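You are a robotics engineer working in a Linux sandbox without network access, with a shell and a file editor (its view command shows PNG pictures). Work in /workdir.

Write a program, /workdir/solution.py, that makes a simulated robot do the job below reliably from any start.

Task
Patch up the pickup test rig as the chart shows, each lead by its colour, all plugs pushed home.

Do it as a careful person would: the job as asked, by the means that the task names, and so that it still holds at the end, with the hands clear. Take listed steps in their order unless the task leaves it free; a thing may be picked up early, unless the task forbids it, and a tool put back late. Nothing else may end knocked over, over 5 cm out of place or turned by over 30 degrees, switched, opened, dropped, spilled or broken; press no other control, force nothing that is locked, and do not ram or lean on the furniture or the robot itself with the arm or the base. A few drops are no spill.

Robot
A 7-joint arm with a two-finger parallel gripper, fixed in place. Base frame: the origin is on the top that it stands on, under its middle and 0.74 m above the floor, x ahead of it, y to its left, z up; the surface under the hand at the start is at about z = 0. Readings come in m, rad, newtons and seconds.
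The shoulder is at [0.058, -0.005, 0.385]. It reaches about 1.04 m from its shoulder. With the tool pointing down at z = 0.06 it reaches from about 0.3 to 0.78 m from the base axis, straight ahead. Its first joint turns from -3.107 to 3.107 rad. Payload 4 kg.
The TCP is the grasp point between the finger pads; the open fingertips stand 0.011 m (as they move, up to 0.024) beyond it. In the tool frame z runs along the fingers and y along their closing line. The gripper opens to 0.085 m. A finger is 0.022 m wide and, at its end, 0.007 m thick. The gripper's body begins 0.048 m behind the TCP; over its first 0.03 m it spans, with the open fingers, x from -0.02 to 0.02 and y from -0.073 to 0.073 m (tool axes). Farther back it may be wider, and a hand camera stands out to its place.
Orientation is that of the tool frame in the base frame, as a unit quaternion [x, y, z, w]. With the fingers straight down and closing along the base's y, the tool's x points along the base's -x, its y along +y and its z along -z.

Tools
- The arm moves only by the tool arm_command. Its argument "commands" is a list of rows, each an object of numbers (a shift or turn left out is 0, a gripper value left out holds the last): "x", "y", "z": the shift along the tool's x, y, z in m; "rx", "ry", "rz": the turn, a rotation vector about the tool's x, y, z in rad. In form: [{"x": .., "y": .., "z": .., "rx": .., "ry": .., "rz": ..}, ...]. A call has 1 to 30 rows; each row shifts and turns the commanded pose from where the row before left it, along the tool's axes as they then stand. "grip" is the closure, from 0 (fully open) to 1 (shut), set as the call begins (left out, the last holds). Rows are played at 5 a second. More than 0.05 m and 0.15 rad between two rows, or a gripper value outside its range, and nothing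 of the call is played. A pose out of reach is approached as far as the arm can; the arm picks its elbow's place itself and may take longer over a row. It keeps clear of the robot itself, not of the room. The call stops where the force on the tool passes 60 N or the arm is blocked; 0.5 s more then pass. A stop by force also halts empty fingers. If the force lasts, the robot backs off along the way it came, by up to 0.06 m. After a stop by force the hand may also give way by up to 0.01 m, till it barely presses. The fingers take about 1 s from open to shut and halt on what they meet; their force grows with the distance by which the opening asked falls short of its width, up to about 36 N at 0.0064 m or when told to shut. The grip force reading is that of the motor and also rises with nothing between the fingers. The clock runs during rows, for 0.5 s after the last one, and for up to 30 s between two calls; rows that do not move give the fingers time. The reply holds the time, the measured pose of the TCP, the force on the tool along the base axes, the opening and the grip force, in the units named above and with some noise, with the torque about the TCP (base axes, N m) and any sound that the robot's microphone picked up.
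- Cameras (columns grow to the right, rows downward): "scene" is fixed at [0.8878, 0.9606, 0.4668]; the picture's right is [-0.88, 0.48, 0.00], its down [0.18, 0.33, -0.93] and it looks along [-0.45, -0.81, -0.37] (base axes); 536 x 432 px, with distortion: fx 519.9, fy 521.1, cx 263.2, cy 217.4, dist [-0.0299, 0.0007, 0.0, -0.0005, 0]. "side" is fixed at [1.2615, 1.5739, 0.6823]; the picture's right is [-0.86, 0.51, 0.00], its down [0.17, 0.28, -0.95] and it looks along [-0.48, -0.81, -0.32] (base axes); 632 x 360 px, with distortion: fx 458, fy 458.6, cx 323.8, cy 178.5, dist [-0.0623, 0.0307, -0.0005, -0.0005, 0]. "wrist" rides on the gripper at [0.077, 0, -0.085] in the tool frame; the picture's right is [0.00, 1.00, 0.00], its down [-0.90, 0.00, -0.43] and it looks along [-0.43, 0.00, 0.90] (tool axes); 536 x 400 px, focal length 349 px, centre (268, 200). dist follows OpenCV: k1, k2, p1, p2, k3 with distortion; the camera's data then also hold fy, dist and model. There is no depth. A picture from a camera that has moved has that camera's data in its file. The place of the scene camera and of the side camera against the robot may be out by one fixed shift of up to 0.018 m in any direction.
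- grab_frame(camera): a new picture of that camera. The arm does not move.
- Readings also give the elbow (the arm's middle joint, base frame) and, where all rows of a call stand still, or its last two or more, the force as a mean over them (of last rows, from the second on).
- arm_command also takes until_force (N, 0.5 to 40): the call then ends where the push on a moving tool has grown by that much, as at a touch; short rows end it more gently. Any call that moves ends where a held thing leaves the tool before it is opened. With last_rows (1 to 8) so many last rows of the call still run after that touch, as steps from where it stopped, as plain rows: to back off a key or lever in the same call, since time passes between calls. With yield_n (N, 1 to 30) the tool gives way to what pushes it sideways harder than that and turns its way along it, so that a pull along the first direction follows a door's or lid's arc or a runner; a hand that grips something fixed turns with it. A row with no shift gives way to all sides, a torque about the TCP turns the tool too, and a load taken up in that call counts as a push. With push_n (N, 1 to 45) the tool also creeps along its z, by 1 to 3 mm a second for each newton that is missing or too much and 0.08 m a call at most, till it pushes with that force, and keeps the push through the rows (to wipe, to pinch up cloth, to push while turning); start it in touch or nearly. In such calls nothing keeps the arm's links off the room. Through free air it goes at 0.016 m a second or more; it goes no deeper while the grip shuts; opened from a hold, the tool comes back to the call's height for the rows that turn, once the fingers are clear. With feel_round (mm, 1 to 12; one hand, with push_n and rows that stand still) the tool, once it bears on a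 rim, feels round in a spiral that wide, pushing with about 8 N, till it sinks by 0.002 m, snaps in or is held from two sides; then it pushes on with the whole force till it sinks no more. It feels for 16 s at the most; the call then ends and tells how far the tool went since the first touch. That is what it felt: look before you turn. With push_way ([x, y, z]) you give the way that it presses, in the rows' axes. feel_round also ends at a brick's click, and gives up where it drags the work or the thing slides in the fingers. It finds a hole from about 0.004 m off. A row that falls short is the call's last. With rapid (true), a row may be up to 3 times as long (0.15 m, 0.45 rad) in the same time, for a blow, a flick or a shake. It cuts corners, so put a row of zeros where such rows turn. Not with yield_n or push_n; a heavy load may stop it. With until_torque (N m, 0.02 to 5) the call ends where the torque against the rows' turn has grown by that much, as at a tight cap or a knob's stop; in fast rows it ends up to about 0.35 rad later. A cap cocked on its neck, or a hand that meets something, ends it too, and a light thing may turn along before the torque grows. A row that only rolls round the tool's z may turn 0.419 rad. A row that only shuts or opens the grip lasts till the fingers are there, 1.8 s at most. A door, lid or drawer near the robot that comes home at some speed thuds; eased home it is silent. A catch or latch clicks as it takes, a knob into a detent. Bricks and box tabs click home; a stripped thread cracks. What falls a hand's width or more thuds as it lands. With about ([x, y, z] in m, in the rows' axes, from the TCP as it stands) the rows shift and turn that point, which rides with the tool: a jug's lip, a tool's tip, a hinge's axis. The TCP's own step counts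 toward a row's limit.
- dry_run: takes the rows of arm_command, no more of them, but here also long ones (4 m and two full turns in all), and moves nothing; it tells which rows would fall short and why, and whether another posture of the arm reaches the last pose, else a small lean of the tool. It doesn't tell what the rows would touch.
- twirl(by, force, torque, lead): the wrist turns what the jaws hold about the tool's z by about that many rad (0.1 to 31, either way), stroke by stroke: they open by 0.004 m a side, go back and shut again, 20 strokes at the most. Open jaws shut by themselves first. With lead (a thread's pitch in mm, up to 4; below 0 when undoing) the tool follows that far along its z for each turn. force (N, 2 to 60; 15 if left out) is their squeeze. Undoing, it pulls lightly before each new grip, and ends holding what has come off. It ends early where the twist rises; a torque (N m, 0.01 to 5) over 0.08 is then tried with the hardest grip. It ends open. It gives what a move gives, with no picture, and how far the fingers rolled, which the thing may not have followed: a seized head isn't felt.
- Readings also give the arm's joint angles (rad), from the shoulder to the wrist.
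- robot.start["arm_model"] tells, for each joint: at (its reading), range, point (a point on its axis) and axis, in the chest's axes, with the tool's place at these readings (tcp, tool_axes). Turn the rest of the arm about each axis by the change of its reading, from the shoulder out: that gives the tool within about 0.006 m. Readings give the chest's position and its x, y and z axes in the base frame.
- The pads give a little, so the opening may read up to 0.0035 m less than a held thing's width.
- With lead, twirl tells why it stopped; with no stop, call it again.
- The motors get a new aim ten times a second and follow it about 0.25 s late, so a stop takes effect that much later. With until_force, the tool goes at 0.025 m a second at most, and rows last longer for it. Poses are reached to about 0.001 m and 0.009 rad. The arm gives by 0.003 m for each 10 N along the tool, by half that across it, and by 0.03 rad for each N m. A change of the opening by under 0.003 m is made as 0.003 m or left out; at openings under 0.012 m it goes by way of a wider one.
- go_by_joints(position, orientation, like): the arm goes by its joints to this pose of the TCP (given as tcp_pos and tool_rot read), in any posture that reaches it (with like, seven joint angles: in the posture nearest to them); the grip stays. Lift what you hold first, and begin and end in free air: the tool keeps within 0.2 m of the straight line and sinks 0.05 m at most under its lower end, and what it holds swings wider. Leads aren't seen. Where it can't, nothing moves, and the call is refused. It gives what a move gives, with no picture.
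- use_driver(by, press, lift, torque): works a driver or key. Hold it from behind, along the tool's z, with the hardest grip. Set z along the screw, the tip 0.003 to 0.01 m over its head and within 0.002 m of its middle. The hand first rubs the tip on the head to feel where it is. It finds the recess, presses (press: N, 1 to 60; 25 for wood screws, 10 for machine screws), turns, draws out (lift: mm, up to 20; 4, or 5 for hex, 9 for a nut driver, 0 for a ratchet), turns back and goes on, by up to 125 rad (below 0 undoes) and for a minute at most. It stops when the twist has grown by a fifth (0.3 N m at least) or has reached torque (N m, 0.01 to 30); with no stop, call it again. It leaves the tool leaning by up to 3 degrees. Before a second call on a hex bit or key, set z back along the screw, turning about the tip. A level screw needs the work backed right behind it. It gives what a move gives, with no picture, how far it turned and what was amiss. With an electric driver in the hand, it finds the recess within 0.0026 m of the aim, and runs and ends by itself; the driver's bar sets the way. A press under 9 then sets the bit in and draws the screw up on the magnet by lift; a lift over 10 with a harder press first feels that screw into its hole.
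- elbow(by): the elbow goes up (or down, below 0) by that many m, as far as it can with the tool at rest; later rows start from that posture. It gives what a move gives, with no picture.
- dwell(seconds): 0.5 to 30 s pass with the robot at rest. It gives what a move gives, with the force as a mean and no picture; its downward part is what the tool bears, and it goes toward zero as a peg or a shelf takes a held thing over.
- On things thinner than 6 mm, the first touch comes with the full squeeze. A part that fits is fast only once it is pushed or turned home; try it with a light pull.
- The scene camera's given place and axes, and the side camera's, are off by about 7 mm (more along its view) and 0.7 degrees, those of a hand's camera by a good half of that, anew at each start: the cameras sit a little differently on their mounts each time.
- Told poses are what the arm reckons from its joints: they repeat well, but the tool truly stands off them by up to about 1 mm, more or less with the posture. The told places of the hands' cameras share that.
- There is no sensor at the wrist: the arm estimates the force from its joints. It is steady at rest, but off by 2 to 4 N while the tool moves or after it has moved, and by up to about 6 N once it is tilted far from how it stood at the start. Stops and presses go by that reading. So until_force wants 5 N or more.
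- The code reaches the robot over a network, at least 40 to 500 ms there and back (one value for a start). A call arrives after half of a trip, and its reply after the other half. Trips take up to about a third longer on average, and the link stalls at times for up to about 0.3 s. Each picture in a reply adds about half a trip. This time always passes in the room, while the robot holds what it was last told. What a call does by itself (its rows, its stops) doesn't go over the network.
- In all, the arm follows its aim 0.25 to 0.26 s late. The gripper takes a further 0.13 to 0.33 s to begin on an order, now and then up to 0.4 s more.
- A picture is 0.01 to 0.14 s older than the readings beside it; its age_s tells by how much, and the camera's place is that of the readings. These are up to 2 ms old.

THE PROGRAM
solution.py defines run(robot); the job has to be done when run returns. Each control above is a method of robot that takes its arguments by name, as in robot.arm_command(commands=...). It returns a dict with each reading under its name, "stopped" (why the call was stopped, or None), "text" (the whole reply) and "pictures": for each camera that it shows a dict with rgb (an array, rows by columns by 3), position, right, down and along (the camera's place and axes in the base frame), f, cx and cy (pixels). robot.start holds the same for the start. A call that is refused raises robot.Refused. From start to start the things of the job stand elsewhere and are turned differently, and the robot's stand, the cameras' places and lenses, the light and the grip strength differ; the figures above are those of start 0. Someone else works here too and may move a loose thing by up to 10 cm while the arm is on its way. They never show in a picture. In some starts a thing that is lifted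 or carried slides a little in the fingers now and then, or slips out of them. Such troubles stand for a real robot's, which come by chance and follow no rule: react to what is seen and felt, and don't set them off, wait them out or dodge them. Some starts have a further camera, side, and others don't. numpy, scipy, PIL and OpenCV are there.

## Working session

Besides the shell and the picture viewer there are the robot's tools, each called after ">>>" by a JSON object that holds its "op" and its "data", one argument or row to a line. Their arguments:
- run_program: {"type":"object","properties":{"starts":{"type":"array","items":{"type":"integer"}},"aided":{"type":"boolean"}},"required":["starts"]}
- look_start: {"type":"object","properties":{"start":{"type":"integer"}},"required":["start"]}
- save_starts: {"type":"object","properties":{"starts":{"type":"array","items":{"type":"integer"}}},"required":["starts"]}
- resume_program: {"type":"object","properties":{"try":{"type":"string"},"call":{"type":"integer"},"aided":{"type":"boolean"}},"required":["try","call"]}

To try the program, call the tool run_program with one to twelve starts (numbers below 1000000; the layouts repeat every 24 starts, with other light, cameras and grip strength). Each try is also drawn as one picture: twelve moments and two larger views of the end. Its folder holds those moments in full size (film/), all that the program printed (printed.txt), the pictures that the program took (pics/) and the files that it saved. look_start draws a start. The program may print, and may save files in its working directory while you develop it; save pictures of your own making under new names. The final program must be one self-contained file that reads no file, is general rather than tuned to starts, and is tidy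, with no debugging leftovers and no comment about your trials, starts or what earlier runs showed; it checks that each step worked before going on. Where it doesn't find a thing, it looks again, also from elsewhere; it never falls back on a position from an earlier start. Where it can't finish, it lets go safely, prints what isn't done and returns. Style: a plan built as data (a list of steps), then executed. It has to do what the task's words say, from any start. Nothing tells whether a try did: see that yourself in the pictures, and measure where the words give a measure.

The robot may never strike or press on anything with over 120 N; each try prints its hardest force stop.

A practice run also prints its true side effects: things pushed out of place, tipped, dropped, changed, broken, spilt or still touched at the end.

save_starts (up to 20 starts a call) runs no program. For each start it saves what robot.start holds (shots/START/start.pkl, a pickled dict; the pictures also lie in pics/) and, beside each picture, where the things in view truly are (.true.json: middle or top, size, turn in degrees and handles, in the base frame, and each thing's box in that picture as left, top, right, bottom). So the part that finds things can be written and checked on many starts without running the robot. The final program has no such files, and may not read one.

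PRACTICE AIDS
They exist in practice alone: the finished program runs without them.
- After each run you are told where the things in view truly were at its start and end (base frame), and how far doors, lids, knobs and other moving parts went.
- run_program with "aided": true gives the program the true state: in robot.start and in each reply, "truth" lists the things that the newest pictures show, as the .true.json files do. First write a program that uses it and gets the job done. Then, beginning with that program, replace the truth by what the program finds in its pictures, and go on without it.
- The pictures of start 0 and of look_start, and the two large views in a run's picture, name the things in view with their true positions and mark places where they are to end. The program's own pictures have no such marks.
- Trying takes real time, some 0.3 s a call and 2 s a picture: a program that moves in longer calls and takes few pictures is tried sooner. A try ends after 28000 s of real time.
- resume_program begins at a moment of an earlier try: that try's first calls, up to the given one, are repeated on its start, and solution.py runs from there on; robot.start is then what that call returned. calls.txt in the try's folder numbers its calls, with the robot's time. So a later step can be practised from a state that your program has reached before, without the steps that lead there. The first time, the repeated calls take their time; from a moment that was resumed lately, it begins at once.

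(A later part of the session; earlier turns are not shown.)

```bash
cd /workdir && sed -n 900,1380p solution.py
```

```text
    ticks = np.linspace(0, times[-1], int(np.ceil(times[-1])) + 1)[1:]
    dense = np.stack([np.interp(ticks, times, column) for column in poses.T], 1)
    padded = np.vstack([[poses[0]] * (blend - 1) + list(dense) + [poses[-1]] * (blend - 1)])
    return np.lib.stride_tricks.sliding_window_view(padded, blend, axis=0).mean(-1)


def rows_along(start, poses, most=(0.049, 0.148)):
    """Command rows from the start through the poses, none longer than most (m, rad)."""
    rows, here = [], start
    for pose in poses:
        angle = Rotation.from_matrix(axes_of(here).T @ axes_of(pose)).magnitude()
        parts = 1 + int(max(np.linalg.norm(pose[:3] - here[:3]) / most[0], angle / most[1]))
        for there in np.linspace(here, pose, parts + 1)[1:]:
            axes = axes_of(here)
            twist = Rotation.from_matrix(axes.T @ axes_of(there)).as_rotvec()
            values = map(float, [*axes.T @ (there[:3] - here[:3]), *twist])
            rows.append(dict(zip(("x", "y", "z", "rx", "ry", "rz"), values)))
            here = there
    return rows


def wound_pose(position, axes, angles):
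    """The pose with as many full turns in its yaw as the wrist's joints have made."""
    twist = angles[6] + angles[4] * np.cos(angles[5]) - np.pi
    return pose_of(position, axes, bearing(wrist_of(pose_of(position, axes))) + twist)


class Joints:
    """The arm's joints, from the model that the robot gives of itself."""

    def __init__(self, start):
        model, chest = start["arm_model"], np.array(start["chest axes"], float)
        self.at, self.range = np.array(model["at"]), np.array(model["range"]).T
        self.points = model["point"] @ chest + start["chest position"]
        self.axes = unit(model["axis"] @ chest)
        self.tcp = model["tcp"] @ chest + start["chest position"]
        self.tool = (model["tool_axes"] @ chest).T
        self.solved, self.wall_distance = {}, lambda points: np.ones(len(points))

    def forward(self, angles):
        """For rows of joint angles: the TCP's positions, the tool's axes, and the room to spare
        between forearm and pole and between elbow and walls."""
        turns = Rotation.from_rotvec(((angles - self.at)[..., None] * self.axes).reshape(-1, 3))
        turns = turns.as_matrix().reshape(-1, 7, 3, 3)
        links = np.diff(np.vstack([self.points, self.tcp]), axis=0)
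        points, turned = [np.tile(self.points[0], (len(angles), 1))], np.eye(3)
        for k in range(7):
            turned = turned @ turns[:, k]
            points.append(points[-1] + turned @ links[k])
        forearm = np.linspace(points[3], points[5], 9)[..., :2]
        room = np.c_[np.linalg.norm(forearm - POLE, axis=-1).min(0) - POLE_ROOM,
                     self.wall_distance(points[3]) - ELBOW_ROOM]
        return points[7], turned @ self.tool, room

    def solve(self, pose):
        """Angles for the pose with the elbow up and the wrist clear of its stops, or None."""
        def misfit(angles):
            positions, axes, room = self.forward(angles)
            twist = Rotation.from_matrix(axes @ axes_of(pose).T).as_rotvec()
            return np.c_[300 * (positions - pose[:3]), 100 * twist, 0.5 * angles[:, [2, 4]],
                         2 * np.maximum(np.abs(angles[:, 6]) - 2.5, 0),
                         40 * np.maximum([0.045, 0.015] - room, 0)]

        def slopes(angles):
            errors = misfit(angles + np.vstack([np.zeros(7), 1e-6 * np.eye(7)]))
            return (errors[1:] - errors[0]).T / 1e-6

        if tuple(pose) not in self.solved:
            low, high = self.range + [[0.01], [-0.01]]
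            first = [bearing(wrist_of(pose)), 0.6, 0, 1.7, 0, 0.8, twist_of(pose) + np.pi]
            fit = least_squares(lambda angles: misfit(angles[None])[0],
                                np.clip(first, low + 0.2, high - 0.2), slopes, (low, high),
                                max_nfev=60)
            self.solved[tuple(pose)] = fit.x if np.abs(fit.fun[:6]).max() < 0.5 else None
        return self.solved[tuple(pose)]

    def path(self, angles, stops):
        """Rows of joint angles that lead from these through the stops, or None."""
        path = [angles]
        for stop in stops:
            goal = self.solve(stop)
            if goal is None:
                return None
            if np.abs(goal - path[-1]).max() > 0.01:
                parts = 1 + int(abs(goal[0] - path[-1][0]) / 1.1)
                path += list(np.linspace(path[-1], goal, parts + 1)[1:])

    def sweep(self, path):
        """The joint angles, the hand's poses and the arm's room all along a path."""
        angles = np.vstack([path[0]] + [np.linspace(a, b, 4 + int(np.abs(b - a).max() / 0.12))
                                        for a, b in zip(path, path[1:])])
        positions, axes, room = self.forward(angles)
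        poses = np.array([wound_pose(*frame) for frame in zip(positions, axes, angles)])
        return angles, poses, room


class Arm:
    """Moves the hand, and keeps track of the pose that it was last told."""

    def __init__(self, robot):
        self.robot, self.reply, self.heard = robot, robot.start, ""
        self.joints, self.opening = Joints(robot.start), FULL_OPENING
        self.snags, self.refusals = [], []
        self.aim = self.pose()

    def angles(self):
        return np.array(self.reply["joint angles"])

    def pose(self):
        axes = Rotation.from_quat(self.reply["tool_rot"]).as_matrix()
        return wound_pose(self.reply["tcp_pos"], axes, self.angles())

    def width(self):
        return self.reply["gripper_width"]

    def arrive(self, reply, aim):
        """Take in the reply to a move. Returns True if the force asked for ended the move."""
        self.reply, stopped = reply, reply["stopped"]
        self.heard += str(reply.get("heard") or "")
        self.aim = self.pose() if stopped else aim
        if stopped and "as much as was asked" not in stopped:
            raise Trouble("the arm was stopped: " + stopped)
        return bool(stopped)

    def send(self, rows, aim, **options):
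        grip = float(np.clip(1 - self.opening / FULL_OPENING, 0, 1))
        try:
            reply = self.robot.arm_command(commands=rows, grip=grip, **options)
        except self.robot.Refused as refusal:
            raise Trouble(f"the move was refused: {refusal}") from None
        return self.arrive(reply, aim)

    def grip(self, opening):
        if opening != self.opening:
            self.opening = opening
            self.send([{"x": 0.0}], self.aim)

    def go_to(self, angles):
        """Take these joint angles; tells whether the robot was willing to."""
        (position,), (axes,), _ = self.joints.forward(angles[None])
        try:
            reply = self.robot.go_by_joints(
                position=position.tolist(), like=angles.tolist(),
                orientation=Rotation.from_matrix(axes).as_quat().tolist())
        except self.robot.Refused:
            self.refusals.append(tuple(angles))
            return False
        self.arrive(reply, wound_pose(position, axes, angles))
        self.check_place()
        return True

    def go(self, path):
        """Follow a path of joint angles through free air, if there is one; tells whether the
        arm did. Where something holds the arm up, it notes that and backs off the way it came."""
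        if path is None:
            return False
        for before, angles in zip(path, path[1:]):
            try:
                if not self.go_to(angles):
                    return False
            except Trouble:
                self.snags.append(self.angles())
                self.go_to(before)
                raise
        return True

    def check_place(self):
        if np.linalg.norm((self.pose() - self.aim)[:3]) > 0.012:
            raise Trouble("the hand did not get to where it was sent")

    def follow(self, stops, step=0.012):
        """Go through a few poses nearby, on straight lines."""
        poses = within_reach(course([self.aim, *stops], step, 2))
        for first in range(0, len(poses), 15):
            part = poses[first:first + 15]
            self.send(rows_along(self.aim, part), part[-1])
        self.check_place()

    def settle(self, pose):
        """Go to the pose, and once more if the joints' friction leaves much over."""
        self.follow([pose])
        error = (pose - self.pose())[:3]
        if np.linalg.norm(error) > 0.0013:
            self.follow([shifted(pose, 0.6 * error)])

    def press(self, by, force, step=0.0015):
        """Creep by this much until the force is met; tells whether it was."""
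        end = shifted(self.aim, by)
        rows = rows_along(self.aim, course([self.aim, end], max(step, np.linalg.norm(by) / 29), 1))
        return self.send(rows, end, until_force=force)

    def relax(self):
        """Stop pushing, and stay put."""
        self.send(rows_along(self.aim, [self.pose()]), self.pose())


def routes(start, end, levels):
    """Lists of stops from start to end: up to a level, across to a second one, and down; in
    long legs, in short ones, or on a circle round the shoulder with the upper arm upright.
    levels holds such pairs of heights, the best first."""
    def raised(pose, height):
        lift = max(height, min(start[2], end[2])) - pose[2]
        return shifted(pose, UP * lift * (lift > 0.015))

    def on_circle(pose):
        way = heading(bearing(pose[:3] - SHOULDER))
        return shifted(pose, (UPRIGHT - radius_of(pose)) * way)

    offered = set()
    for up, down in levels:
        across = [raised(start, up), raised(end, down)]
        around = [raised(start, min(up, 0.26)), *map(on_circle, across),
                  raised(end, min(down, 0.26))]
        for corners, longest in ((across, 9), (across, 0.2), (across, 0.08), (around, 9)):
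            stops = []
            for here, there in zip([start, *corners], [*corners, end]):
                if np.any(here != there):
                    parts = 1 + int(np.linalg.norm((there - here)[:3]) / longest)
                    stops += list(np.linspace(here, there, parts + 1)[1:])
            key = np.round(stops, 4).tobytes()
            if key not in offered:
                offered.add(key)
                yield [*within_twist(within_reach([start] + stops))[1:-1], end]


# ---------------------------------------------------------------- planning

def viewing(cameras, axes, points):
    """The hand poses with these tool axes that put the camera at these places, and for each
    which of the points are in its picture, clear of the fingers."""
    poses = shifted(pose_of(np.zeros(3), axes), cameras - axes @ CAMERA_AT)
    right, down, along = ((points - cameras[:, None]) @ (axes @ CAMERA_AXES)).transpose(2, 0, 1)
    return poses, (np.abs(right) < 0.68 * along) & (down > -0.48 * along) & (down < 0.1 * along)


def table_views(rig, points, height, start):
    """Hand poses with the camera at this height, first those that show most of the points."""
    cameras = rig.world(grid(np.arange(-0.55, 0.56, 0.1), np.arange(-0.04, 0.5, 0.08), [height]))
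    points = points[::1 + len(points) // 300]
    cameras = cameras[np.linalg.norm(cameras[:, None] - points, axis=-1).min(1) < 1.1 * height]
    shares = np.array([0.03, 0.06, 0.08, 0.1, 0.16, 0.22])[:, None, None, None] / height
    open_sight = rig.distance(points + shares * (cameras[:, None] - points)).min(0) > 0
    open_sight &= np.linalg.norm(cameras[:, None] - points, axis=-1) < 1.35 * height
    poses, scores = [], []
    for yaw, tilt in grid(np.arange(16) * np.pi / 8 + rig.yaw, [-0.3, 0.0, 0.25]):
        tried, framed = viewing(cameras, hand_axes(yaw, tilt), points)
        poses.append(tried)
        scores.append((open_sight & framed).mean(1))
    return best_views(rig, np.vstack(poses), np.concatenate(scores), start)


def chart_views(rig, middle, half, start):
    """Hand poses that show this stretch of the chart's row of dots, the closest first."""
    band = chart_points(rig, [middle - half, middle + half], [0.17, 0.25]).reshape(-1, 3)
    cameras = rig.world(grid(middle + np.arange(-0.12, 0.13, 0.04), np.arange(0, 0.33, 0.03),
                             np.arange(0.3, 0.7, 0.03)))
    sights = cameras - band.mean(0)
    sizes = 0.1 * (sights @ ([0, 0.91, 0.42] @ rig.axes)) / np.linalg.norm(sights, axis=1) ** 3
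    poses, scores = [], []
    for swing, tilt in grid([-0.2, 0.0, 0.2], np.arange(0.2, 1.1, 0.1)):
        tried, framed = viewing(cameras, hand_axes(rig.yaw + swing, tilt), band)
        poses.append(tried)
        scores.append(framed.all(1) * sizes * (1 - abs(swing) / 2)
                      * (rig.local(tried[:, :3])[:, 1] > -0.1))
    return best_views(rig, np.vstack(poses), np.concatenate(scores), start)


def best_views(rig, poses, scores, start):
    """The best of the scored poses that are in reach and clear, with the way there counted in."""
    options = []
    for k in np.flatnonzero((reach_margin(poses) > 0.005) & (scores > 0)):
        for pose in windings(poses[k]):
            effort = 0.03 * abs(pose[3] - start[3]) + 0.1 * np.linalg.norm((pose - start)[:3])
            options.append((scores[k] * (1 - effort), pose))
    poses = [pose for _, pose in sorted(options, key=lambda option: -option[0])[:60]]
    return [pose for pose in poses if rig.clearance(pose, FULL_OPENING)[0] > 0.02]


class Grasp:
    """A way to hold a lying plug, with the fingertips down on the table. The pads' middle is
    back from the pin's tip; a flipped hand has its camera on the side of the pin.
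    direct tells whether the plug can go into a socket from this hold."""

    def __init__(self, plug, tilt, roll, back, opening, flipped=False):
        self.plug, self.opening = plug, opening
        self.direct = plug.radius == BODY_RADIUS and not flipped
        axes = hand_axes(bearing(plug.way) + np.pi * flipped, tilt, roll)
        held = plug.tip - back * plug.way
        corners = grid([-0.011, 0.011], np.array([-1, 1]) * (opening / 2 + 0.007), [FINGER_TIP])
        depth = (held[2] + (corners @ axes[2]).min()) / axes[2, 2]
        self.pose = pose_of(held - depth * axes[:, 2], axes)
        self.note_hold(self.pose)
        body = self.tip - np.outer(np.arange(PIN, BODY_END, 0.001), self.way)
        self.hold = (np.clip(FINGER_TIP - body[:, 2], 0, 0.005) / 0.11
                     * ramp(-np.abs(body[:, 0]), -0.0115, -0.0105)).sum()
        self.cost = (1.5 * (1 - self.hold) + 0.5 * abs(roll) + 0.3 * abs(tilt)
                     + 0.3 * (opening < 0.02))

    def note_hold(self, pose):
        """Keep the plug's tip and way in the axes of the tool, whose fingers centre it."""
        axes = axes_of(pose) * [1, 0, 1]
        self.tip, self.way = (self.plug.tip - pose[:3]) @ axes, unit(self.plug.way @ axes)

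    def correct(self, picture):
        """Take in how the held plug has slid and pitched, by the least change that explains
        where the ends of its body appear."""
        position, axes = picture.tool()
        tip, way = position + axes @ self.tip, axes @ self.way
        shifts, sharpness = body_ends(picture, self.plug.colour, tip, way)
        if sharpness[1] < 0.1:
            raise Trouble("the plug is not seen between the fingers")
        up, pivot = np.cross(self.way, [0, 1, 0]), self.tip[0] / self.way[0]
        ends = np.array([PIN, BODY_END])
        sight = self.tip - np.outer(ends, self.way) + 0.0045 * up - CAMERA_AT
        slants = -(sight @ self.way) / (sight @ up)
        spread = np.array([0.002, 0.001, 0.06])
        effects = np.c_[np.ones(2), slants, slants * (pivot - ends)] * spread
        noise = np.where(sharpness < 0.1, 0.02, 0.00025)
        weights = np.linalg.solve(effects @ effects.T + np.diag(noise ** 2), shifts)
        slide, rise, pitch = spread * (weights @ effects)
        self.tip = self.tip + slide * self.way + (rise + pitch * pivot) * up
        self.tip[1] += side_offset(picture, tip, way) @ axes[:, 1]
        self.way = unit(self.way + pitch * up)


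def insertions(rig, grasp, socket):
    """(cost, pose) with the held plug level and its tip at the socket's mouth, the best first."""
    way, tilt = heading(rig.yaw), np.arctan2(grasp.way[2], -grasp.way[0])
    rolls = np.array([0, -0.1, 0.1, -0.2, 0.2, -0.3, 0.3, -0.42, 0.42])
    axes = [hand_axes(rig.yaw, tilt, roll) for roll in rolls]
    poses = np.array([pose_of(rig.socket(socket) - a @ grasp.tip, a) for a in axes])
    home = shifted(poses, PIN * way)
    reach = np.minimum(reach_margin(home), reach_margin(shifted(poses, -STAND_OFF * way)))
    clear = rig.clearance(home, RELEASE, but=socket)
    costs = np.abs(rolls) + 0.6 * ramp(-reach, -0.015, 0) + 0.8 * ramp(-clear, -0.007, -0.002)
    return [(costs[k], poses[k]) for k in np.argsort(costs) if reach[k] > 0 and clear[k] > 0.001]


def clutter(table, grasp):
    """What lies where the fingers come down, as a cost."""
    axes, plug = axes_of(grasp.pose), grasp.plug
    aside = np.linspace(0.0095, grasp.opening / 2 + 0.008, 6)
    prints = grid(np.linspace(-0.012, 0.012, 9), np.r_[aside, -aside], [FINGER_TIP])
    prints = prints @ axes.T + grasp.pose[:3]
    cost = 4 * np.mean(table.at(prints) > table.OTHER)
    for other in table.plugs:
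        if other is not plug and np.linalg.norm(other.middle - plug.middle) < 0.07:
            spine = other.tip - np.outer(np.linspace(0.004, PLUG_END, 12), other.way)
            gap = np.linalg.norm((prints[:, None] - spine)[..., :2], axis=-1).min()
            cost += 1.5 * ramp(-gap, -BODY_RADIUS - 0.002, -BODY_RADIUS + 0.002)
    return cost


def best_grasp(table, plug, sockets):
    """The best grasp for bringing the plug into one of the sockets, or None. It may be one
    that only serves to lay the plug somewhere else first."""
    rig, grasps, best = table.rig, [], None
    tilts = (0.0, 0.09, 0.17, 0.26, 0.35, 0.44, 0.52, 0.62,
             -0.09, -0.17, -0.26, -0.35, -0.44, -0.52)
    backs = (0.028, 0.031, 0.034, 0.037, 0.041)
    for tilt, back, flipped in itertools.product(tilts, backs, (0, 1)):
        tried = [Grasp(plug, tilt, roll, back, opening, flipped)
                 for roll in (0.0, -0.08, 0.08, -0.16, 0.16) for opening in OPENINGS]
        for grasp, margin in zip(tried, reach_margin([grasp.pose for grasp in tried])):
            if margin > 0 and grasp.hold > 0.15:
                grasp.cost += 0.5 * ramp(-margin, -0.015, 0) + REGRASP * (not grasp.direct)
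                grasps.append(grasp)
    for grasp in sorted(grasps, key=lambda grasp: grasp.cost):
        if best and grasp.cost >= best.cost:
            break
        clear = rig.clearance([grasp.pose, hover_of(grasp.pose)], grasp.opening).min()
        if clear < 0.004:
            continue
        grasp.cost += clutter(table, grasp) + 0.5 * ramp(-clear, -0.012, -0.004)
        if grasp.direct and not (best and grasp.cost >= best.cost):
            costs = [cost for socket in sockets for cost, _ in insertions(rig, grasp, socket)]
            cost = min(costs, default=np.inf) + 1.5 * ramp(-grasp.hold, -0.6, -0.2)
            grasp.cost += min(cost, REGRASP)
            grasp.direct = cost < REGRASP
        if not best or grasp.cost < best.cost:
            best = grasp
    return best


def awkwardness(rig, spots):
    """How hard it is for the hand to come down at these spots of the table, from 0 to 3."""
    upright = np.c_[spots * [1, 1, 0] + FINGER_TIP * UP, 0 * spots]
    return (ramp(-rig.distance(spots + 0.06 * UP), -0.11, -0.04)
            + ramp(-reach_margin(upright), -0.06, 0)
            + ramp(ELBOW_ROOM - rig.wall_distance(elbow_of(upright)), -0.12, 0))


def drags(table, colour):
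    """(pose, step) with which the shut fingertips drag a lead into the open, the best first."""
    rig, room, options = table.rig, table.room(), []
    points = table.middles(colour) * [1, 1, 0]
    from_plug = np.array([np.linalg.norm(table.to_plug(colour, point)) for point in points])
    for yaw, lean, spin, length in grid(np.arange(12) * np.pi / 6, [0, 0.2, 0.4, 0.6],
                                        np.arange(4) * np.pi / 2, [0.11, 0.06]):
        axes, way = hand_axes(yaw, -lean) @ turn(z=spin), heading(yaw)
        edge = 0.007 if abs(np.sin(spin)) > 0.5 else 0.011
        tip = hand_axes(yaw, -lean) @ [-edge, 0, FINGER_TIP]
        poses, step = shifted(pose_of(-tip, axes), points - 0.012 * way), length * way
        costs = (awkwardness(rig, points + step) + lean + 4 * np.abs(from_plug - 0.03) - 20 * length
                 + ramp(-table.at(points - 0.018 * way, room), -0.012, -0.004)
                 + ramp(-table.at(points + step, room), -0.05, 0))
        usable = np.minimum(reach_margin(poses), reach_margin(shifted(poses, step))) > 0.005
        options += [(cost, pose, step) for cost, pose in zip(costs[usable], poses[usable])]
    options.sort(key=lambda option: option[0])
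    clear = ((wound, step) for _, pose, step in options
             if rig.clearance([hover_of(pose), pose, shifted(pose, step)], 0.0).min() > 0.008
             for wound in windings(pose))
    return list(itertools.islice(clear, 12))


def hover_of(pose):
    return within_reach(drawn_back(pose, HOVER))


def approach_of(rig, insertion):
    return within_reach(shifted(drawn_back(insertion, 0.05), -0.025 * heading(rig.yaw)))


def swing_cost(rig, sockets, grasp_pose, insertion):
    """For the second plug's way from the table to its socket: 0 if the lead ends as a plain
    bow, more if it gets a loop. The poses count their full turns."""
    first, second = sockets
    chord = bearing(grasp_pose[:3] - rig.socket(first, PLUG_END))
    swing = insertion[3] - grasp_pose[3]
    bend = wrap(chord - rig.yaw - np.pi) + wrap(grasp_pose[3] - chord) + swing
    return abs(bend - np.pi * np.sign(second - first)) / (2 * np.pi) + 0.05 * abs(swing)


def landings(table, sockets):
    """(cost, socket, way): where the free plug can be laid when the held one goes into that
    socket. The way leads from the socket to the free plug."""
    rig, room, found = table.rig, table.room(), []
    waiting = [code for colour, code in table.CODES.items() if colour not in rig.filled.values()]
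    for pair, angle in itertools.product((sockets, sockets[::-1]), np.arange(-1.5, 1.51, 0.1)):
        yaw = rig.yaw + np.pi + angle
        track = rig.socket(pair[0], PLUG_END) * [1, 1, 0] + np.outer(
            np.linspace(0, TOUCH_DOWN, 80), heading(yaw))
        spot = track[0] + LAID * heading(yaw)
        poses = [np.r_[spot[:2], 0.025, yaw + off, 0, 0] for off in (-0.7, 0.0, 0.7)]
        ends = windings(np.r_[rig.socket(pair[1], 0.03), rig.yaw, 0, 0])
        swings = [min(swing_cost(rig, pair, start, end) for start in windings(pose) for end in ends)
                  for pose in poses]
        solid = rig.distance(track[-20:] + 0.08 * UP).min()
        cost = (3 * ramp(-reach_margin(poses[1]), -0.04, 0.04) + 3 * ramp(-solid, -0.13, -0.03)
                + 2 * ramp(-table.at(track[-20:], room).min(), -0.07, 0)
                + 0.4 * np.isin(table.at(track), waiting).any() + 0.2 * angle ** 2
                + np.mean(swings))
        if solid > 0.03:
            found.append((cost, pair[0], heading(yaw)))
    return sorted(found, key=lambda landing: landing[0])


def laying_legs(grasp, landing, end):
    """From above the landing spot down to the end, in an arc that keeps the lead stretched."""
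    ahead, span = 0.04 * heading(bearing(axes_of(end) @ grasp.way)), (end[:3] - landing) * [1, 1, 0]
    legs = [np.r_[landing + ahead + HANG * UP, end[3], 0, 0]]
    last = np.arctan2(end[2], np.linalg.norm(span))
    for share in (0.0, 0.25, 0.5, 0.75):
        angle = np.pi / 2 + share * (last - np.pi / 2)
        radius = STRETCHED + share * (np.hypot(end[2], np.linalg.norm(span)) - STRETCHED)
        place = landing + radius * (np.cos(angle) * unit(span) + np.sin(angle) * UP)
        legs.append(np.r_[place + (1 - share) * ahead, end[3], share * end[4:]])
    return list(within_twist(within_reach(legs))) + [end]


def resting_poses(table, grasp, start, anchor):
    """Poses that lay the held plug where it is easy to take again, the best first.
    The anchor is where the cord leaves the lead's other plug, if that sits in its socket;
    without one, the whole lead is to lie stretched out."""
    def drawbacks(points):
        return ramp(-table.at(points, room), -0.06, -0.015) + awkwardness(table.rig, points)

    room, spots, poses, costs = table.room(), table.spots(), [], []
    base = 3 * drawbacks(spots) + np.linalg.norm((spots - start[:3])[:, :2], axis=1)
    for swing in np.arange(-3, 3.1, 0.5):
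```

```bash
cd /workdir && sed -n 1380,1740p solution.py
```

```text
    for swing in np.arange(-3, 3.1, 0.5):
        axes = turn(z=start[3] + swing - grasp.pose[3]) @ axes_of(grasp.pose)
        way = heading(bearing(axes @ grasp.way))
        tried = shifted(pose_of(UP * grasp.pose[2], axes, start[3] + swing), spots)
        cost = (base + 0.1 * abs(swing)
                + 3 * drawbacks(spots + 0.06 * way) * (grasp.plug.radius < BODY_RADIUS))
        usable = (reach_margin(tried) > 0.005) & (np.abs(twist_of(tried) + np.pi) < np.pi)
        if anchor is None:
            cost += drawbacks(spots - LAID * way) + drawbacks(spots - TOUCH_DOWN * way)
            usable &= table.rig.distance(spots - TOUCH_DOWN * way + 0.08 * UP) > 0.03
        else:
            cost += 1 - unit(spots - anchor) @ way
            usable &= np.linalg.norm(spots - anchor, axis=1) < CORD - 0.04
        poses += list(tried[usable])
        costs += list(cost[usable])
    return [poses[k] for k in np.argsort(costs)[:120:6]]


def order_of_leads(table, wiring):
    """The colours in the order in which the leads are least in one another's way."""
    def hindrance(first, later):
        a, d, _ = table.rig.local(table.points[table.cells == table.CODES[later]]).T
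        aside = a - SOCKET_A[wiring[first]].mean()
        near = np.exp(-(aside / 0.18) ** 2 - (d / 0.3) ** 2) * (d > 0)
        return near.sum() / (1 + len(near)) + 0.6 * table.lies_over(later, first)

    costs = {pair: hindrance(*pair) for pair in itertools.permutations(wiring, 2)}
    return min(itertools.permutations(wiring),
               key=lambda order: sum(costs[pair] for pair in itertools.combinations(order, 2)))


# ---------------------------------------------------------------- the job

class Job:
    def __init__(self, robot):
        self.robot, self.arm = robot, Arm(robot)
        self.mount, self.wood = np.zeros(6), None
        self.rig = self.table = self.held = None
        self.wiring, self.spots, self.attempts = {}, {}, dict.fromkeys(HUES, 0)
        self.failures, self.layings, self.proud = [], [], set()

    # Looking and getting about.

    def frame(self, camera):
        return self.robot.grab_frame(camera=camera)["pictures"][camera]

    def picture(self):
        picture = Picture(self.frame("wrist"), self.mount, self.wood)
        self.wood = picture.wood
        return picture

    def view(self):
        picture = self.picture()
        picture.hide_fingers(self.arm.width())
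        return picture

    def path(self, stops, start=None, allowed=None):
        """A clear path of joint angles through the stops, or None."""
        arm = self.arm
        path = arm.joints.path(arm.angles() if start is None else start, stops)
        if path is None or arm.refusals.count(tuple(path[-1])) > 1:
            return None
        angles, poses, room = arm.joints.sweep(path)
        clear = self.rig.clearance(poses, max(arm.opening, arm.width()))
        if (clear.min() < min(0.015, *(clear[[0, -1]] - 0.002))
                or np.any(room.min(0) < np.minimum(0, room[0] - 0.002))
                or poses[:, 2].min() < min(TRAVEL, *poses[[0, -1], 2]) - 0.015):
            return None
        for snag in arm.snags:
            gaps = np.linalg.norm((angles - snag)[:, :4], axis=1)
            if gaps.min() < min(0.12, gaps[0] - 0.002):
                return None
        return path if allowed is None or allowed(poses) else None

    def reach(self, goals, levels=None, allowed=None):
        """Go through free air to the first of the goals that can be reached.
        Returns its index, or None."""
        arm = self.arm
        for index, goal in enumerate(goals):
            near = np.linalg.norm((goal - arm.aim)[:2]) < 0.08
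            if arm.joints.solve(goal) is not None:
                for stops in routes(arm.aim, goal, levels or (NEARBY if near else OVER_CORDS)):
                    if arm.go(self.path(stops, allowed=allowed)):
                        return index
        return None

    def travel(self, goals, levels=None, allowed=None):
        index = self.reach(goals, levels, allowed)
        if index is None:
            raise Trouble("no clear way leads there")
        return index

    def nearest(self, pose):
        """The pose in each of its windings, the one with the least turning first."""
        return sorted(windings(pose), key=lambda other: abs(other[3] - self.arm.aim[3]))

    def stand_at(self, a, d, z, swing=0.0):
        """Face the rig from this place, turned by the swing; or as nearly so as the arm can."""
        poses = [within_reach(pose_of(self.rig.world([a, d * share, z]), hand_axes(self.rig.yaw)))
                 for share in (1.0, 0.7, 0.4)]
        self.travel([within_twist(goal + [0, 0, 0, swing + more, 0, 0], spare=0)
                     for pose in poses for more in (0.0, -0.4, 0.4) for goal in self.nearest(pose)])

    def scan(self, points, height, enough, views):
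        """Look at these points of the table, view by view, until enough() or all are seen."""
        for _ in range(views):
            goals = table_views(self.rig, points, height, self.arm.aim)[:12] if len(points) else []
            if self.reach(goals) is None:
                break
            self.table.update(self.view())
            if enough():
                return True
            points = points[~self.table.at(points, self.table.fresh)]
        return False

    # The rig and the chart.

    def look_round(self):
        """The rig's rough place; the hand turns about for as long as the pictures leave doubt."""
        arm = self.arm
        fixed = [camera for camera in self.robot.start["pictures"] if camera != "wrist"]
        pictures = [self.view()] + [Picture(self.frame(camera)) for camera in fixed]
        place, match = find_rig(pictures)
        arm.follow([shifted(arm.aim, UP * (OVERHEAD - arm.aim[2]))], step=0.03)
        for _ in range(5):
            if match > 0.7:
                break
            arm.go(arm.joints.path(arm.angles(), self.nearest(arm.aim - [0, 0, 0, 1.2, 0, 0])[:1]))
            pictures.append(self.view())
            place, match = find_rig(pictures)
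        if match < 0.45:
            raise Trouble("the rig was not found")
        return place

    def locate_rig(self):
        """Find the rig roughly, and go above it until a picture from there agrees."""
        self.mount = np.zeros(6)
        place = self.look_round()
        for _ in range(3):
            self.rig, expected = Rig(*place), place
            self.arm.joints.wall_distance = self.rig.wall_distance
            self.stand_at(0, -0.02, OVERHEAD)
            place, match = find_rig([self.view()])
            off = place - expected
            if match < 0.55:
                break
            if np.hypot(*off[:2]) < 0.05 and abs(wrap(off[2])) < 0.3:
                self.rig.place(*place)
                return self.measure_rig()
        raise Trouble("the rig is not where it seemed to be")

    def measure_rig(self):
        """Find the rig's exact place, and the camera's on the hand, from the sockets."""
        rig, sightings = self.rig, []
        for *place, swing in ((0.0, 0.06, 0.2, 0.0), (-0.12, 0.06, 0.11, -0.6),
                              (0.12, 0.06, 0.11, 0.6), (0.0, 0.13, OVERHEAD, 0.0)):
            self.stand_at(*place, swing)
            picture = self.view()
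            if not sightings:
                fit_socket_row(picture, rig)
            holes = sight_holes(picture, rig, 0.005)
            if len(holes) > 2:
                sightings.append((picture, holes))
                self.mount, misfit = calibrate(sightings, rig)
        sighted = {index for _, holes in sightings for index in holes}
        if len(sightings) < 3 or misfit > 2 or not sighted >= {0, len(SOCKET_A) - 1}:
            raise Trouble("the sockets could not be measured")
        self.table = Table(rig)
        for picture, _ in sightings[::-1]:
            picture.set_mount(self.mount)
            self.table.update(picture)

    def read_chart(self):
        """Read the chart from a view of all that it may be, or from closer ones aimed at it."""
        middle = 0.0
        for half in (0.33, 0.22, 0.26):
            self.travel(chart_views(self.rig, middle, half, self.arm.aim))
            picture = self.view()
            self.wiring = read_chart(picture, self.rig) or {}
            if self.wiring:
                return
            middle = chart_middle(picture, self.rig)
        raise Trouble("the chart could not be read")

    def survey(self):
        def unseen():
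            return spots[self.table.at(spots) == Table.UNSEEN]

        spots = self.table.spots()
        self.scan(unseen(), 0.47, lambda: len(unseen()) < 0.06 * len(spots), views=5)

    def open_sockets(self, colour):
        return [socket for socket in self.wiring[colour] if socket not in self.rig.filled]

    def filled_socket(self, colour):
        """The socket that has one of the lead's plugs in it, or None."""
        return next((socket for socket in self.wiring[colour] if socket in self.rig.filled), None)

    # Taking a plug.

    def search(self, colour):
        """Look for the lead's loose plugs, first where they were left and then everywhere."""
        def found():
            return len(self.table.of_colour(colour)) > 0

        table, socket = self.table, self.filled_socket(colour)
        left = self.spots.get(colour)
        if left is not None and self.scan(table.spots(left, 0.13), 0.36, found, views=2):
            return True
        spots = table.spots(None if socket is None else self.rig.socket(socket), CORD + 0.12)
        return self.scan(spots, 0.47, found, views=5) or self.scan(spots, 0.3, found, views=9)

    def choose_grasp(self, colour, bonus):
        """The best grasp of what is known of the lead, or None; what lies below the hand gets
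        the bonus. A loose lead whose plugs lie badly is taken by its cord, near one end."""
        def best_of(plugs):
            grasps = list(filter(None, (best_grasp(table, plug, sockets) for plug in plugs)))
            for grasp in grasps:
                gaps = np.array([np.linalg.norm(grasp.plug.middle - spot)
                                 for spot in self.failures])
                grasp.cost += 2 * np.sum(gaps < 0.025) - bonus * self.is_below(grasp.plug)
            return sorted(grasps, key=lambda grasp: grasp.cost)[:1]

        def drawbacks(piece):
            from_end = np.linalg.norm(table.to_plug(colour, piece.middle))
            return (awkwardness(self.rig, piece.middle[None])[0] + 8 * abs(from_end - 0.065)
                    + np.linalg.norm((piece.middle - self.arm.aim[:3])[:2])
                    - 0.3 * self.is_below(piece))

        table, sockets = self.table, self.open_sockets(colour)
        grasps = best_of(plug for plug in table.of_colour(colour) if not plug.covered)
        if len(sockets) == 2 and not (grasps and grasps[0].cost < 1.9):
            grasps += best_of(sorted(table.cord_pieces(colour), key=drawbacks)[:15:3])
        grasp = min(grasps, key=lambda grasp: grasp.cost, default=None)
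        return grasp if grasp and grasp.cost < HOPELESS else None

    def is_below(self, plug):
        """Did the last picture show it, from close by?"""
        fresh = plug in self.table.latest or self.table.at(plug.middle, self.table.fresh)
        return bool(fresh and np.linalg.norm(plug.middle - self.arm.aim[:3]) < 0.12)

    def close_in(self, colour):
        """Hover over a plug of the lead until a fresh picture confirms a grasp of it.
        Returns the grasp, or None if nothing of the lead lies so that it can be taken."""
        arm, lost = self.arm, False
        self.table.outdate()
        for looks in range(9):
            if not (lost or self.table.of_colour(colour)):
                lost = not self.search(colour)
            grasp = self.choose_grasp(colour, 0.4 * max(looks - 1, 1))
            if grasp is None:
                break
            self.spots[colour], hovers = grasp.plug.middle, self.hovers(grasp)
            off = min((hover - arm.aim for hover in hovers), key=lambda off: abs(off[3]))
            if (self.is_below(grasp.plug) and np.linalg.norm(off[:3]) < 0.025
                    and np.linalg.norm(off[3:]) < 0.35):
                grasp.pose[3] = arm.aim[3] + wrap(grasp.pose[3] - arm.aim[3])
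                return grasp
            arm.grip(OPENINGS[0])
            if self.reach(hovers) is None:
                self.failures.append(grasp.plug.middle)
            else:
                self.table.update(self.view())
        return None

    def hovers(self, grasp):
        """The windings of the pose above a grasp; for a second plug, those that leave no loop."""
        hovers, sockets = self.nearest(hover_of(grasp.pose)), self.open_sockets(grasp.plug.colour)
        if len(sockets) == 1 and grasp.direct:
            pair = self.filled_socket(grasp.plug.colour), sockets[0]
            ends = windings(insertions(self.rig, grasp, sockets[0])[0][1])
            hovers.sort(key=lambda hover: round(min(
                swing_cost(self.rig, pair, hover, end) for end in ends)))
        return hovers

    def touch_down(self, pose):
        """Come down along the fingers until they touch; returns how far short of the pose."""
        arm, down = self.arm, axes_of(pose)[:, 2]
        arm.follow([drawn_back(pose, 0.03), drawn_back(pose, 0.014)])
        for _ in range(2):
            arm.press((drawn_back(pose, -0.004) - arm.aim)[:3], force=7)
            gap = (pose - arm.pose())[:3] @ down
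            if gap < 0.0025:
                break
        return gap

    def take(self, grasp):
        """Set the fingertips down on the table on both sides of the plug, and grip it."""
        arm = self.arm
        self.failures.append(grasp.plug.middle)
        arm.grip(grasp.opening)
        if self.touch_down(grasp.pose) > 0.007:
            raise Trouble("something lies in the fingers' way")
        grasp.note_hold(arm.pose())
        self.close_on(grasp)
        arm.follow([hover_of(grasp.pose)])
        self.check_hold()
        if grasp.direct:
            grasp.correct(self.picture())
        self.failures.clear()

    def close_on(self, grasp):
        self.arm.grip(0.0)
        self.check_hold(grasp)
        self.held = grasp
        self.table.forget(grasp.plug.colour)

    def check_hold(self, grasp=None):
        """The opening must suit what is held; the pads give, so it may read a little less."""
        if not -0.003 < self.arm.width() - 2 * (grasp or self.held).plug.radius < 0.0018:
            raise Trouble("the plug is not in the fingers as it should be")

    def drag_out(self, colour):
        """Look closely at a lead that cannot be taken where it lies, and drag it into the open."""
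        arm, middles = self.arm, self.table.middles(colour)
        if len(middles):
            self.scan(self.table.spots(np.median(middles, 0), 0.12), 0.3, lambda: False, views=2)
        options = drags(self.table, colour)
        if not options:
            raise Trouble("no part of the lead is seen within reach")
        arm.grip(0.0)
        pose, step = options[self.travel([hover_of(pose) for pose, _ in options])]
        self.table.forget(colour)
        self.touch_down(pose)
        arm.press(step, force=15, step=0.004)
        self.spots[colour] = arm.aim[:3]
        arm.follow([hover_of(arm.aim)])

    def take_at_socket(self, socket, out=0.0):
        """Grip a plug that stands in its socket. The fingertips come down close to the face and
        go well past the plug, which clears a cord that may be caught in front of it."""
        arm, rig, way = self.arm, self.rig, heading(self.rig.yaw)
        options = []
        for tilt, past in itertools.product((0.0, 0.09, 0.17, 0.35, -0.17), (0.011, 0.003)):
            plug = Plug(rig.filled[socket], UP * (BODY_RADIUS + past), way)
            grasp = Grasp(plug, tilt, 0.0, 0.034, RELEASE)
            options += [(cost + abs(tilt - 0.12) - 60 * past, grasp,
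                         shifted(pose, (PIN - out) * way))
                        for cost, pose in insertions(rig, grasp, socket)]
        if not options:
            raise Trouble("the plug cannot be reached in its socket")
        _, grasp, pose = min(options, key=lambda option: option[0])
        arm.grip(RELEASE + 0.002)
        self.travel(self.nearest(hover_of(pose)))
        pose[3] = arm.aim[3] + wrap(pose[3] - arm.aim[3])
        hand = hand_points(arm.opening) @ axes_of(pose).T + pose[:3]
        gap = rig.solid_distance(hand).min() - 0.0015
        down = 0.035 * unit(np.cross(way, np.cross(axes_of(pose)[:, 2], way)))
        arm.follow([shifted(pose, gap * way - down)])
        arm.press(down, force=10, step=0.003)
        arm.follow([shifted(arm.aim, -gap * way)])
        arm.grip(0.0)
        self.check_hold(grasp)
        grasp.plug.tip = rig.socket(socket, out - PIN)
        grasp.note_hold(arm.pose())
        return grasp

    def unplug(self, socket):
        """Take the lead by its plug in this socket, and draw that out."""
        arm, grasp = self.arm, self.take_at_socket(socket)
        self.proud.add(socket)
```

```bash
cd /workdir && sed -n 1740,2080p solution.py
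```

```text
        self.proud.add(socket)
        if arm.press(-0.04 * heading(self.rig.yaw), force=35, step=0.003):
            raise Trouble("the plug does not come out")
        self.close_on(grasp)
        self.note_empty(socket)
        arm.follow([drawn_back(arm.aim, 0.05)])
        grasp.correct(self.picture())

    def note_empty(self, socket):
        self.table.forget(self.rig.filled.pop(socket))
        self.proud.discard(socket)

    # Carrying.

    def hang(self):
        """Lift the held plug until the lead hangs free, far enough out for an upright arm."""
        arm, rig = self.arm, self.rig
        spots = rig.world(grid(np.arange(-0.56, 0.47, 0.02), np.arange(-0.12, 0.41, 0.02), [0]))
        solid = rig.distance(spots + 0.08 * UP)
        tops = shifted(np.r_[0, 0, 0, arm.aim[3], 0, 0], spots)
        tops[:, 2] = np.where(solid > 0.02, HANG, HIGH)
        costs = (np.linalg.norm((spots - arm.aim[:3])[:, :2], axis=1)
                 + 0.2 * ramp(-solid, -0.09, 0) + 0.2 * ramp(-reach_margin(tops), 0, 0.15)
                 + 0.6 * ramp(-radius_of(spots), -0.3, -0.2))
        self.travel(within_twist(within_reach(tops[np.argsort(costs)[:40:4]])), DIRECT)

    def lay(self, layings):
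        """Let the hanging plug land at a spot, on the held one's way down to a pose.
        Takes the first of the pairs (spot, pose) that works; returns its index, or None."""
        def hangs_clear(poses):
            below = poses[:, None, :3] - (STRETCHED + 0.01) * UP + ring
            return self.rig.solid_distance(below).min() > 0 and stand_distance(below).min() > -0.03

        arm, barred = self.arm, []
        ring = 0.08 * np.array([heading(yaw) for yaw in np.arange(8) * np.pi / 4])
        for index, (spot, end) in enumerate(layings):
            if any(np.linalg.norm(spot - other) < 0.06 for other in barred):
                continue
            above, *arc = laying_legs(self.held, spot, end)
            start = arm.joints.solve(above)
            if start is not None and self.path(arc, start) is not None:
                arrived = (arm.go(self.path([above], allowed=hangs_clear))
                           or self.reach([above], OVER_ALL) is not None)
                if arrived and arm.go(self.path(arc)):
                    return index
                barred.append(spot)
        return None

    def lay_towards_socket(self):
        """Lay the hanging plug down in the open on the held one's way to a socket.
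        Returns the socket and the pose at its mouth."""
        def tried_before(socket, way):
            return sum(other == socket and way @ used > 0.9 for other, used in self.layings)

        rig, colour = self.rig, self.held.plug.colour
        ways_in = {socket: insertions(rig, self.held, socket)[:2] for socket in self.wiring[colour]}
        options = [(cost + extra + tried_before(socket, way) + 0.03 * abs(end[3] - self.arm.aim[3]),
                    socket, way, end)
                   for cost, socket, way in landings(self.table, self.wiring[colour])
                   for extra, insertion in ways_in[socket] for end in windings(insertion)]
        options = sorted(options, key=lambda option: option[0])[:60]
        index = self.lay((rig.socket(socket, PLUG_END) * [1, 1, 0] + TOUCH_DOWN * way,
                          approach_of(rig, end)) for _, socket, way, end in options)
        if index is None:
            raise Trouble("there is no place to lay the lead")
        _, socket, way, end = options[index]
        self.layings.append((socket, way))
        self.spots[colour] = rig.socket(socket, PLUG_END) + LAID * way
        return socket, end

    def slack(self):
        """A test of poses: whether the held plug leaves the cord slack to the plugged one."""
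        def span(poses):
            boots = poses[..., :3] + axes_of(poses) @ (grasp.tip - PLUG_END * grasp.way)
            return np.linalg.norm(boots - anchor, axis=-1)

        grasp, anchor = self.held, self.anchor()
        if anchor is None:
            return None
        limit = max(CORD - 0.04, span(self.arm.aim) + 0.008)
        return lambda poses: span(poses).max() < limit

    def anchor(self):
        """Where the held lead's cord leaves its other plug, if that sits in its socket."""
        socket = self.filled_socket(self.held.plug.colour)
        return None if socket is None else self.rig.socket(socket, PLUG_END - PIN)

    def swing_to_socket(self, socket):
        """Bring the second plug near its socket; returns the socket and the pose at its mouth."""
        rig, pair = self.rig, (self.filled_socket(self.held.plug.colour), socket)
        options = [(cost + 2 * swing_cost(rig, pair, self.arm.aim, end), end)
                   for cost, insertion in insertions(rig, self.held, socket)[:3]
                   for end in windings(insertion)]
        ends = [end for _, end in sorted(options, key=lambda option: option[0])]
        index = self.travel([approach_of(rig, end) for end in ends], LEASHED, self.slack())
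        return socket, ends[index]

    def put_down(self):
        """Lay the held plug on an open part of the table; a loose lead is stretched out."""
        grasp, anchor = self.held, self.anchor()
        if anchor is None:
            self.hang()
        poses = [pose for pose in resting_poses(self.table, grasp, self.arm.aim, anchor)
                 if self.rig.clearance([pose, hover_of(pose)], RELEASE).min() > 0.01]
        hovers = [hover_of(pose) for pose in poses]
        if anchor is None:
            ways = [heading(bearing(axes_of(pose) @ grasp.way)) for pose in poses]
            index = self.lay((pose[:3] * [1, 1, 0] - TOUCH_DOWN * way, hover)
                             for pose, way, hover in zip(poses, ways, hovers))
            index = self.travel(hovers) if index is None else index
        else:
            index = self.travel(hovers, ((0.09, 0.09), (0.14, 0.09)), self.slack())
        self.touch_down(poses[index])
        self.let_go()
        self.table.update(self.view())

    def lower(self):
        """Bring the held plug down to the table nearby, however the lead comes to lie."""
        arm, spots = self.arm, self.table.spots()
        costs = (np.linalg.norm((spots - arm.aim[:3])[:, :2], axis=1)
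                 + 0.2 * awkwardness(self.rig, spots))
        lows = shifted(np.r_[0.04 * UP, arm.aim[3], 0, 0], spots[np.argsort(costs)[:80:4]])
        self.travel(within_twist(within_reach(lows)), DIRECT, self.slack())
        self.let_go()

    def let_go(self):
        arm = self.arm
        if self.held is not None:
            self.spots[self.held.plug.colour], self.held = arm.aim[:3], None
        arm.relax()
        arm.grip(max(RELEASE, arm.opening))
        if arm.aim[2] < TRAVEL:
            arm.follow([drawn_back(arm.aim, HOVER)], step=0.015)

    # Plugging in.

    def pin_at(self, socket):
        """The held pin's tip in the rig's axes, counted from the socket's mouth."""
        pose = self.arm.pose()
        return self.rig.axes @ (pose[:3] + axes_of(pose) @ self.held.tip - self.rig.socket(socket))

    def insert(self, socket, pose):
        """Feel for the socket with the pin, at the likeliest places first, and go into it."""
        arm, rig, way = self.arm, self.rig, heading(self.rig.yaw)
        offsets = grid(np.arange(-10, 11), [0], np.arange(-14, 15)) * 0.0005
        chance = np.exp(-0.5 * ((offsets / [0.0012, 1, 0.002]) ** 2).sum(1))
        catch = np.exp(-(np.linalg.norm(offsets[:, None] - offsets, axis=-1) / 0.0018) ** 4)
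        self.check_hold()
        arm.follow([shifted(pose, rise * UP - STAND_OFF * way) for rise in (0.025, 0.0)])
        for _ in range(7):
            self.check_hold()
            self.held.correct(self.picture())
            options = [(cost + 2 * np.linalg.norm((other - pose)[4:]), other)
                       for cost, other in insertions(rig, self.held, socket)]
            if not options:
                raise Trouble("the plug has turned too far in the fingers")
            pose = min(options, key=lambda option: option[0])[1]
            pose[3] = arm.aim[3] + wrap(pose[3] - arm.aim[3])
            offset = offsets[(catch @ chance).argmax()] @ rig.axes
            arm.settle(shifted(pose, offset - STAND_OFF * way))
            arm.heard = ""
            arm.press((STAND_OFF + 0.022) * way, force=13)
            pin = self.pin_at(socket)
            if "snap" in arm.heard or pin[1] < -0.0045:
                rig.filled[socket], self.held = self.held.plug.colour, None
                return
            chance *= 1 - 0.9 * catch[np.linalg.norm(offsets - pin * [1, 0, 1], axis=1).argmin()]
            arm.follow([shifted(arm.pose(), -(STAND_OFF + 0.003) * way)])
        raise Trouble("the pin does not find its socket")

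    def push_home(self, socket, grasp=None):
        """Push the gripped plug in as far as it goes, let go, and look how it sits. If its grasp
        is given and the fingers slide before it snaps, they go on to push it by its shoulder."""
        arm, way = self.arm, heading(self.rig.yaw)
        self.proud.add(socket)
        arm.press(0.028 * way, force=24)
        if "snap" not in arm.heard and grasp is not None:
            arm.relax()
            self.check_hold(grasp)
            grasp.correct(self.picture())
            behind = (grasp.tip - BODY_END * grasp.way - [-0.012, 0, 0.015]) * [1, 0, 1]
            arm.grip(0.0155)
            arm.follow([shifted(arm.aim, axes_of(arm.aim) @ behind)])
            arm.grip(0.0)
            arm.press(0.032 * way, force=35)
        self.let_go()
        if "snap" in arm.heard:
            self.proud.discard(socket)
        out = self.seat_in(self.picture(), socket)
        if out is not None and (socket in self.proud or out < np.inf):
            self.note_seat(socket, out)

    def seat_in(self, picture, socket):
        """By how much a plug stands out of its socket: infinitely if the socket is seen to be
        empty, None if the picture doesn't tell."""
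        out = seat_of(picture, self.rig, socket, self.rig.filled[socket])
        if out is None and find_hole(picture, self.rig, socket, 0.002) is not None:
            return np.inf
        return out

    def note_seat(self, socket, out):
        if out == np.inf:
            self.note_empty(socket)
        elif out < HOME:
            self.proud.discard(socket)
        else:
            self.proud.add(socket)

    def check_seats(self, sockets):
        """Look at the plugs in these neighbouring sockets, twice if need be, and push home
        those that stand out."""
        seats = {}
        for d, z in ((0.02, 0.16), (0.01, 0.13)):
            self.stand_at(SOCKET_A[sockets].mean(), d, z)
            picture = self.view()
            for socket in sockets:
                out = self.seat_in(picture, socket)
                if out is not None:
                    seats[socket] = min(out, seats.get(socket, np.inf))
            if all(seats.get(socket, np.inf) < HOME for socket in sockets):
                break
        for socket, out in seats.items():
            self.note_seat(socket, out)
        for socket in self.proud.intersection(sockets):
            grasp = self.take_at_socket(socket, seats.get(socket, 0.003))
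            self.arm.heard = ""
            self.push_home(socket, grasp)

    def is_stuck(self, socket):
        """Push a plug home if it stands out; tells whether it still does."""
        if socket in self.proud:
            self.check_seats([socket])
        return socket in self.proud

    # The steps of the plan.

    def plug_in(self, colour, count):
        """Go on until this many of the lead's plugs are home."""
        while True:
            stuck = next(filter(self.is_stuck, self.wiring[colour]), None)
            if stuck is None and len(self.open_sockets(colour)) <= 2 - count:
                return
            self.attempts[colour] += 1
            if self.attempts[colour] > ATTEMPTS:
                raise Trouble("the lead has been tried too often")
            if stuck is not None:
                self.unplug(stuck)
            elif grasp := self.close_in(colour):
                self.take(grasp)
            elif self.filled_socket(colour) is not None:
                self.unplug(self.filled_socket(colour))
            else:
                self.drag_out(colour)
                continue
            sockets = self.open_sockets(colour)
            if not self.held.direct:
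                self.put_down()
                continue
            if len(sockets) == 2:
                self.hang()
                self.check_hold()
                socket, pose = self.lay_towards_socket()
            else:
                socket, pose = self.swing_to_socket(*sockets)
            self.insert(socket, pose)
            self.push_home(socket)

    def inspect(self):
        for group in np.arange(len(SOCKET_A)).reshape(3, -1).tolist():
            sockets = [socket for socket in group if socket in self.rig.filled]
            if sockets:
                self.check_seats(sockets)

    def retire(self):
        self.stand_at(0, 0.05, 0.3)

    def recover(self):
        """Get the hand empty and clear after a step has gone wrong."""
        for release in (self.put_down, self.lower):
            if self.held is not None and self.arm.width() > CORD_RADIUS / 2:
                with contextlib.suppress(*SETBACKS):
                    return release()
        with contextlib.suppress(*SETBACKS):
            self.let_go()

    def unfinished(self):
        """The leads that have a plug out, or not quite home."""
        return [colour for colour, sockets in self.wiring.items()
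                if self.open_sockets(colour) or self.proud.intersection(sockets)]


# ---------------------------------------------------------------- the plan

# A plan is a list of steps, and a step is the name of one of Job's methods with its arguments.
OPENING_PLAN = [("locate_rig",), ("read_chart",), ("survey",)]
CLOSING_PLAN = [("retire",)]
ESSENTIAL = ("locate_rig", "read_chart")


def patching_plan(job):
    """Each lead's first and second plug, and then a look at them all."""
    order = order_of_leads(job.table, job.wiring)
    return [("plug_in", colour, count) for colour in order for count in (1, 2)] + [("inspect",)]


def attempt(job, name, *arguments):
    """Do one step, in up to TRIES goes; tells whether it worked."""
    for _ in range(TRIES):
        try:
            getattr(job, name)(*arguments)
            return True
        except SETBACKS as setback:
            print(name, *arguments, "-", setback)
            job.recover()
    return False


def execute(job, plan):
    """Do the steps in turn. Gives up, and returns False, where an essential one fails."""
    for step in plan:
        if not attempt(job, *step) and step[0] in ESSENTIAL:
            return False
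    return True


def run(robot):
    job = Job(robot)
    if not execute(job, OPENING_PLAN):
        print("Not done: no lead is plugged in.")
        return
    plan = patching_plan(job)
    for _ in range(ROUNDS):
        execute(job, plan)
        left = job.unfinished()
        if not left:
            break
    execute(job, CLOSING_PLAN)
    print(f"Not done: {', '.join(left)}." if left else "All leads are plugged in.")
```

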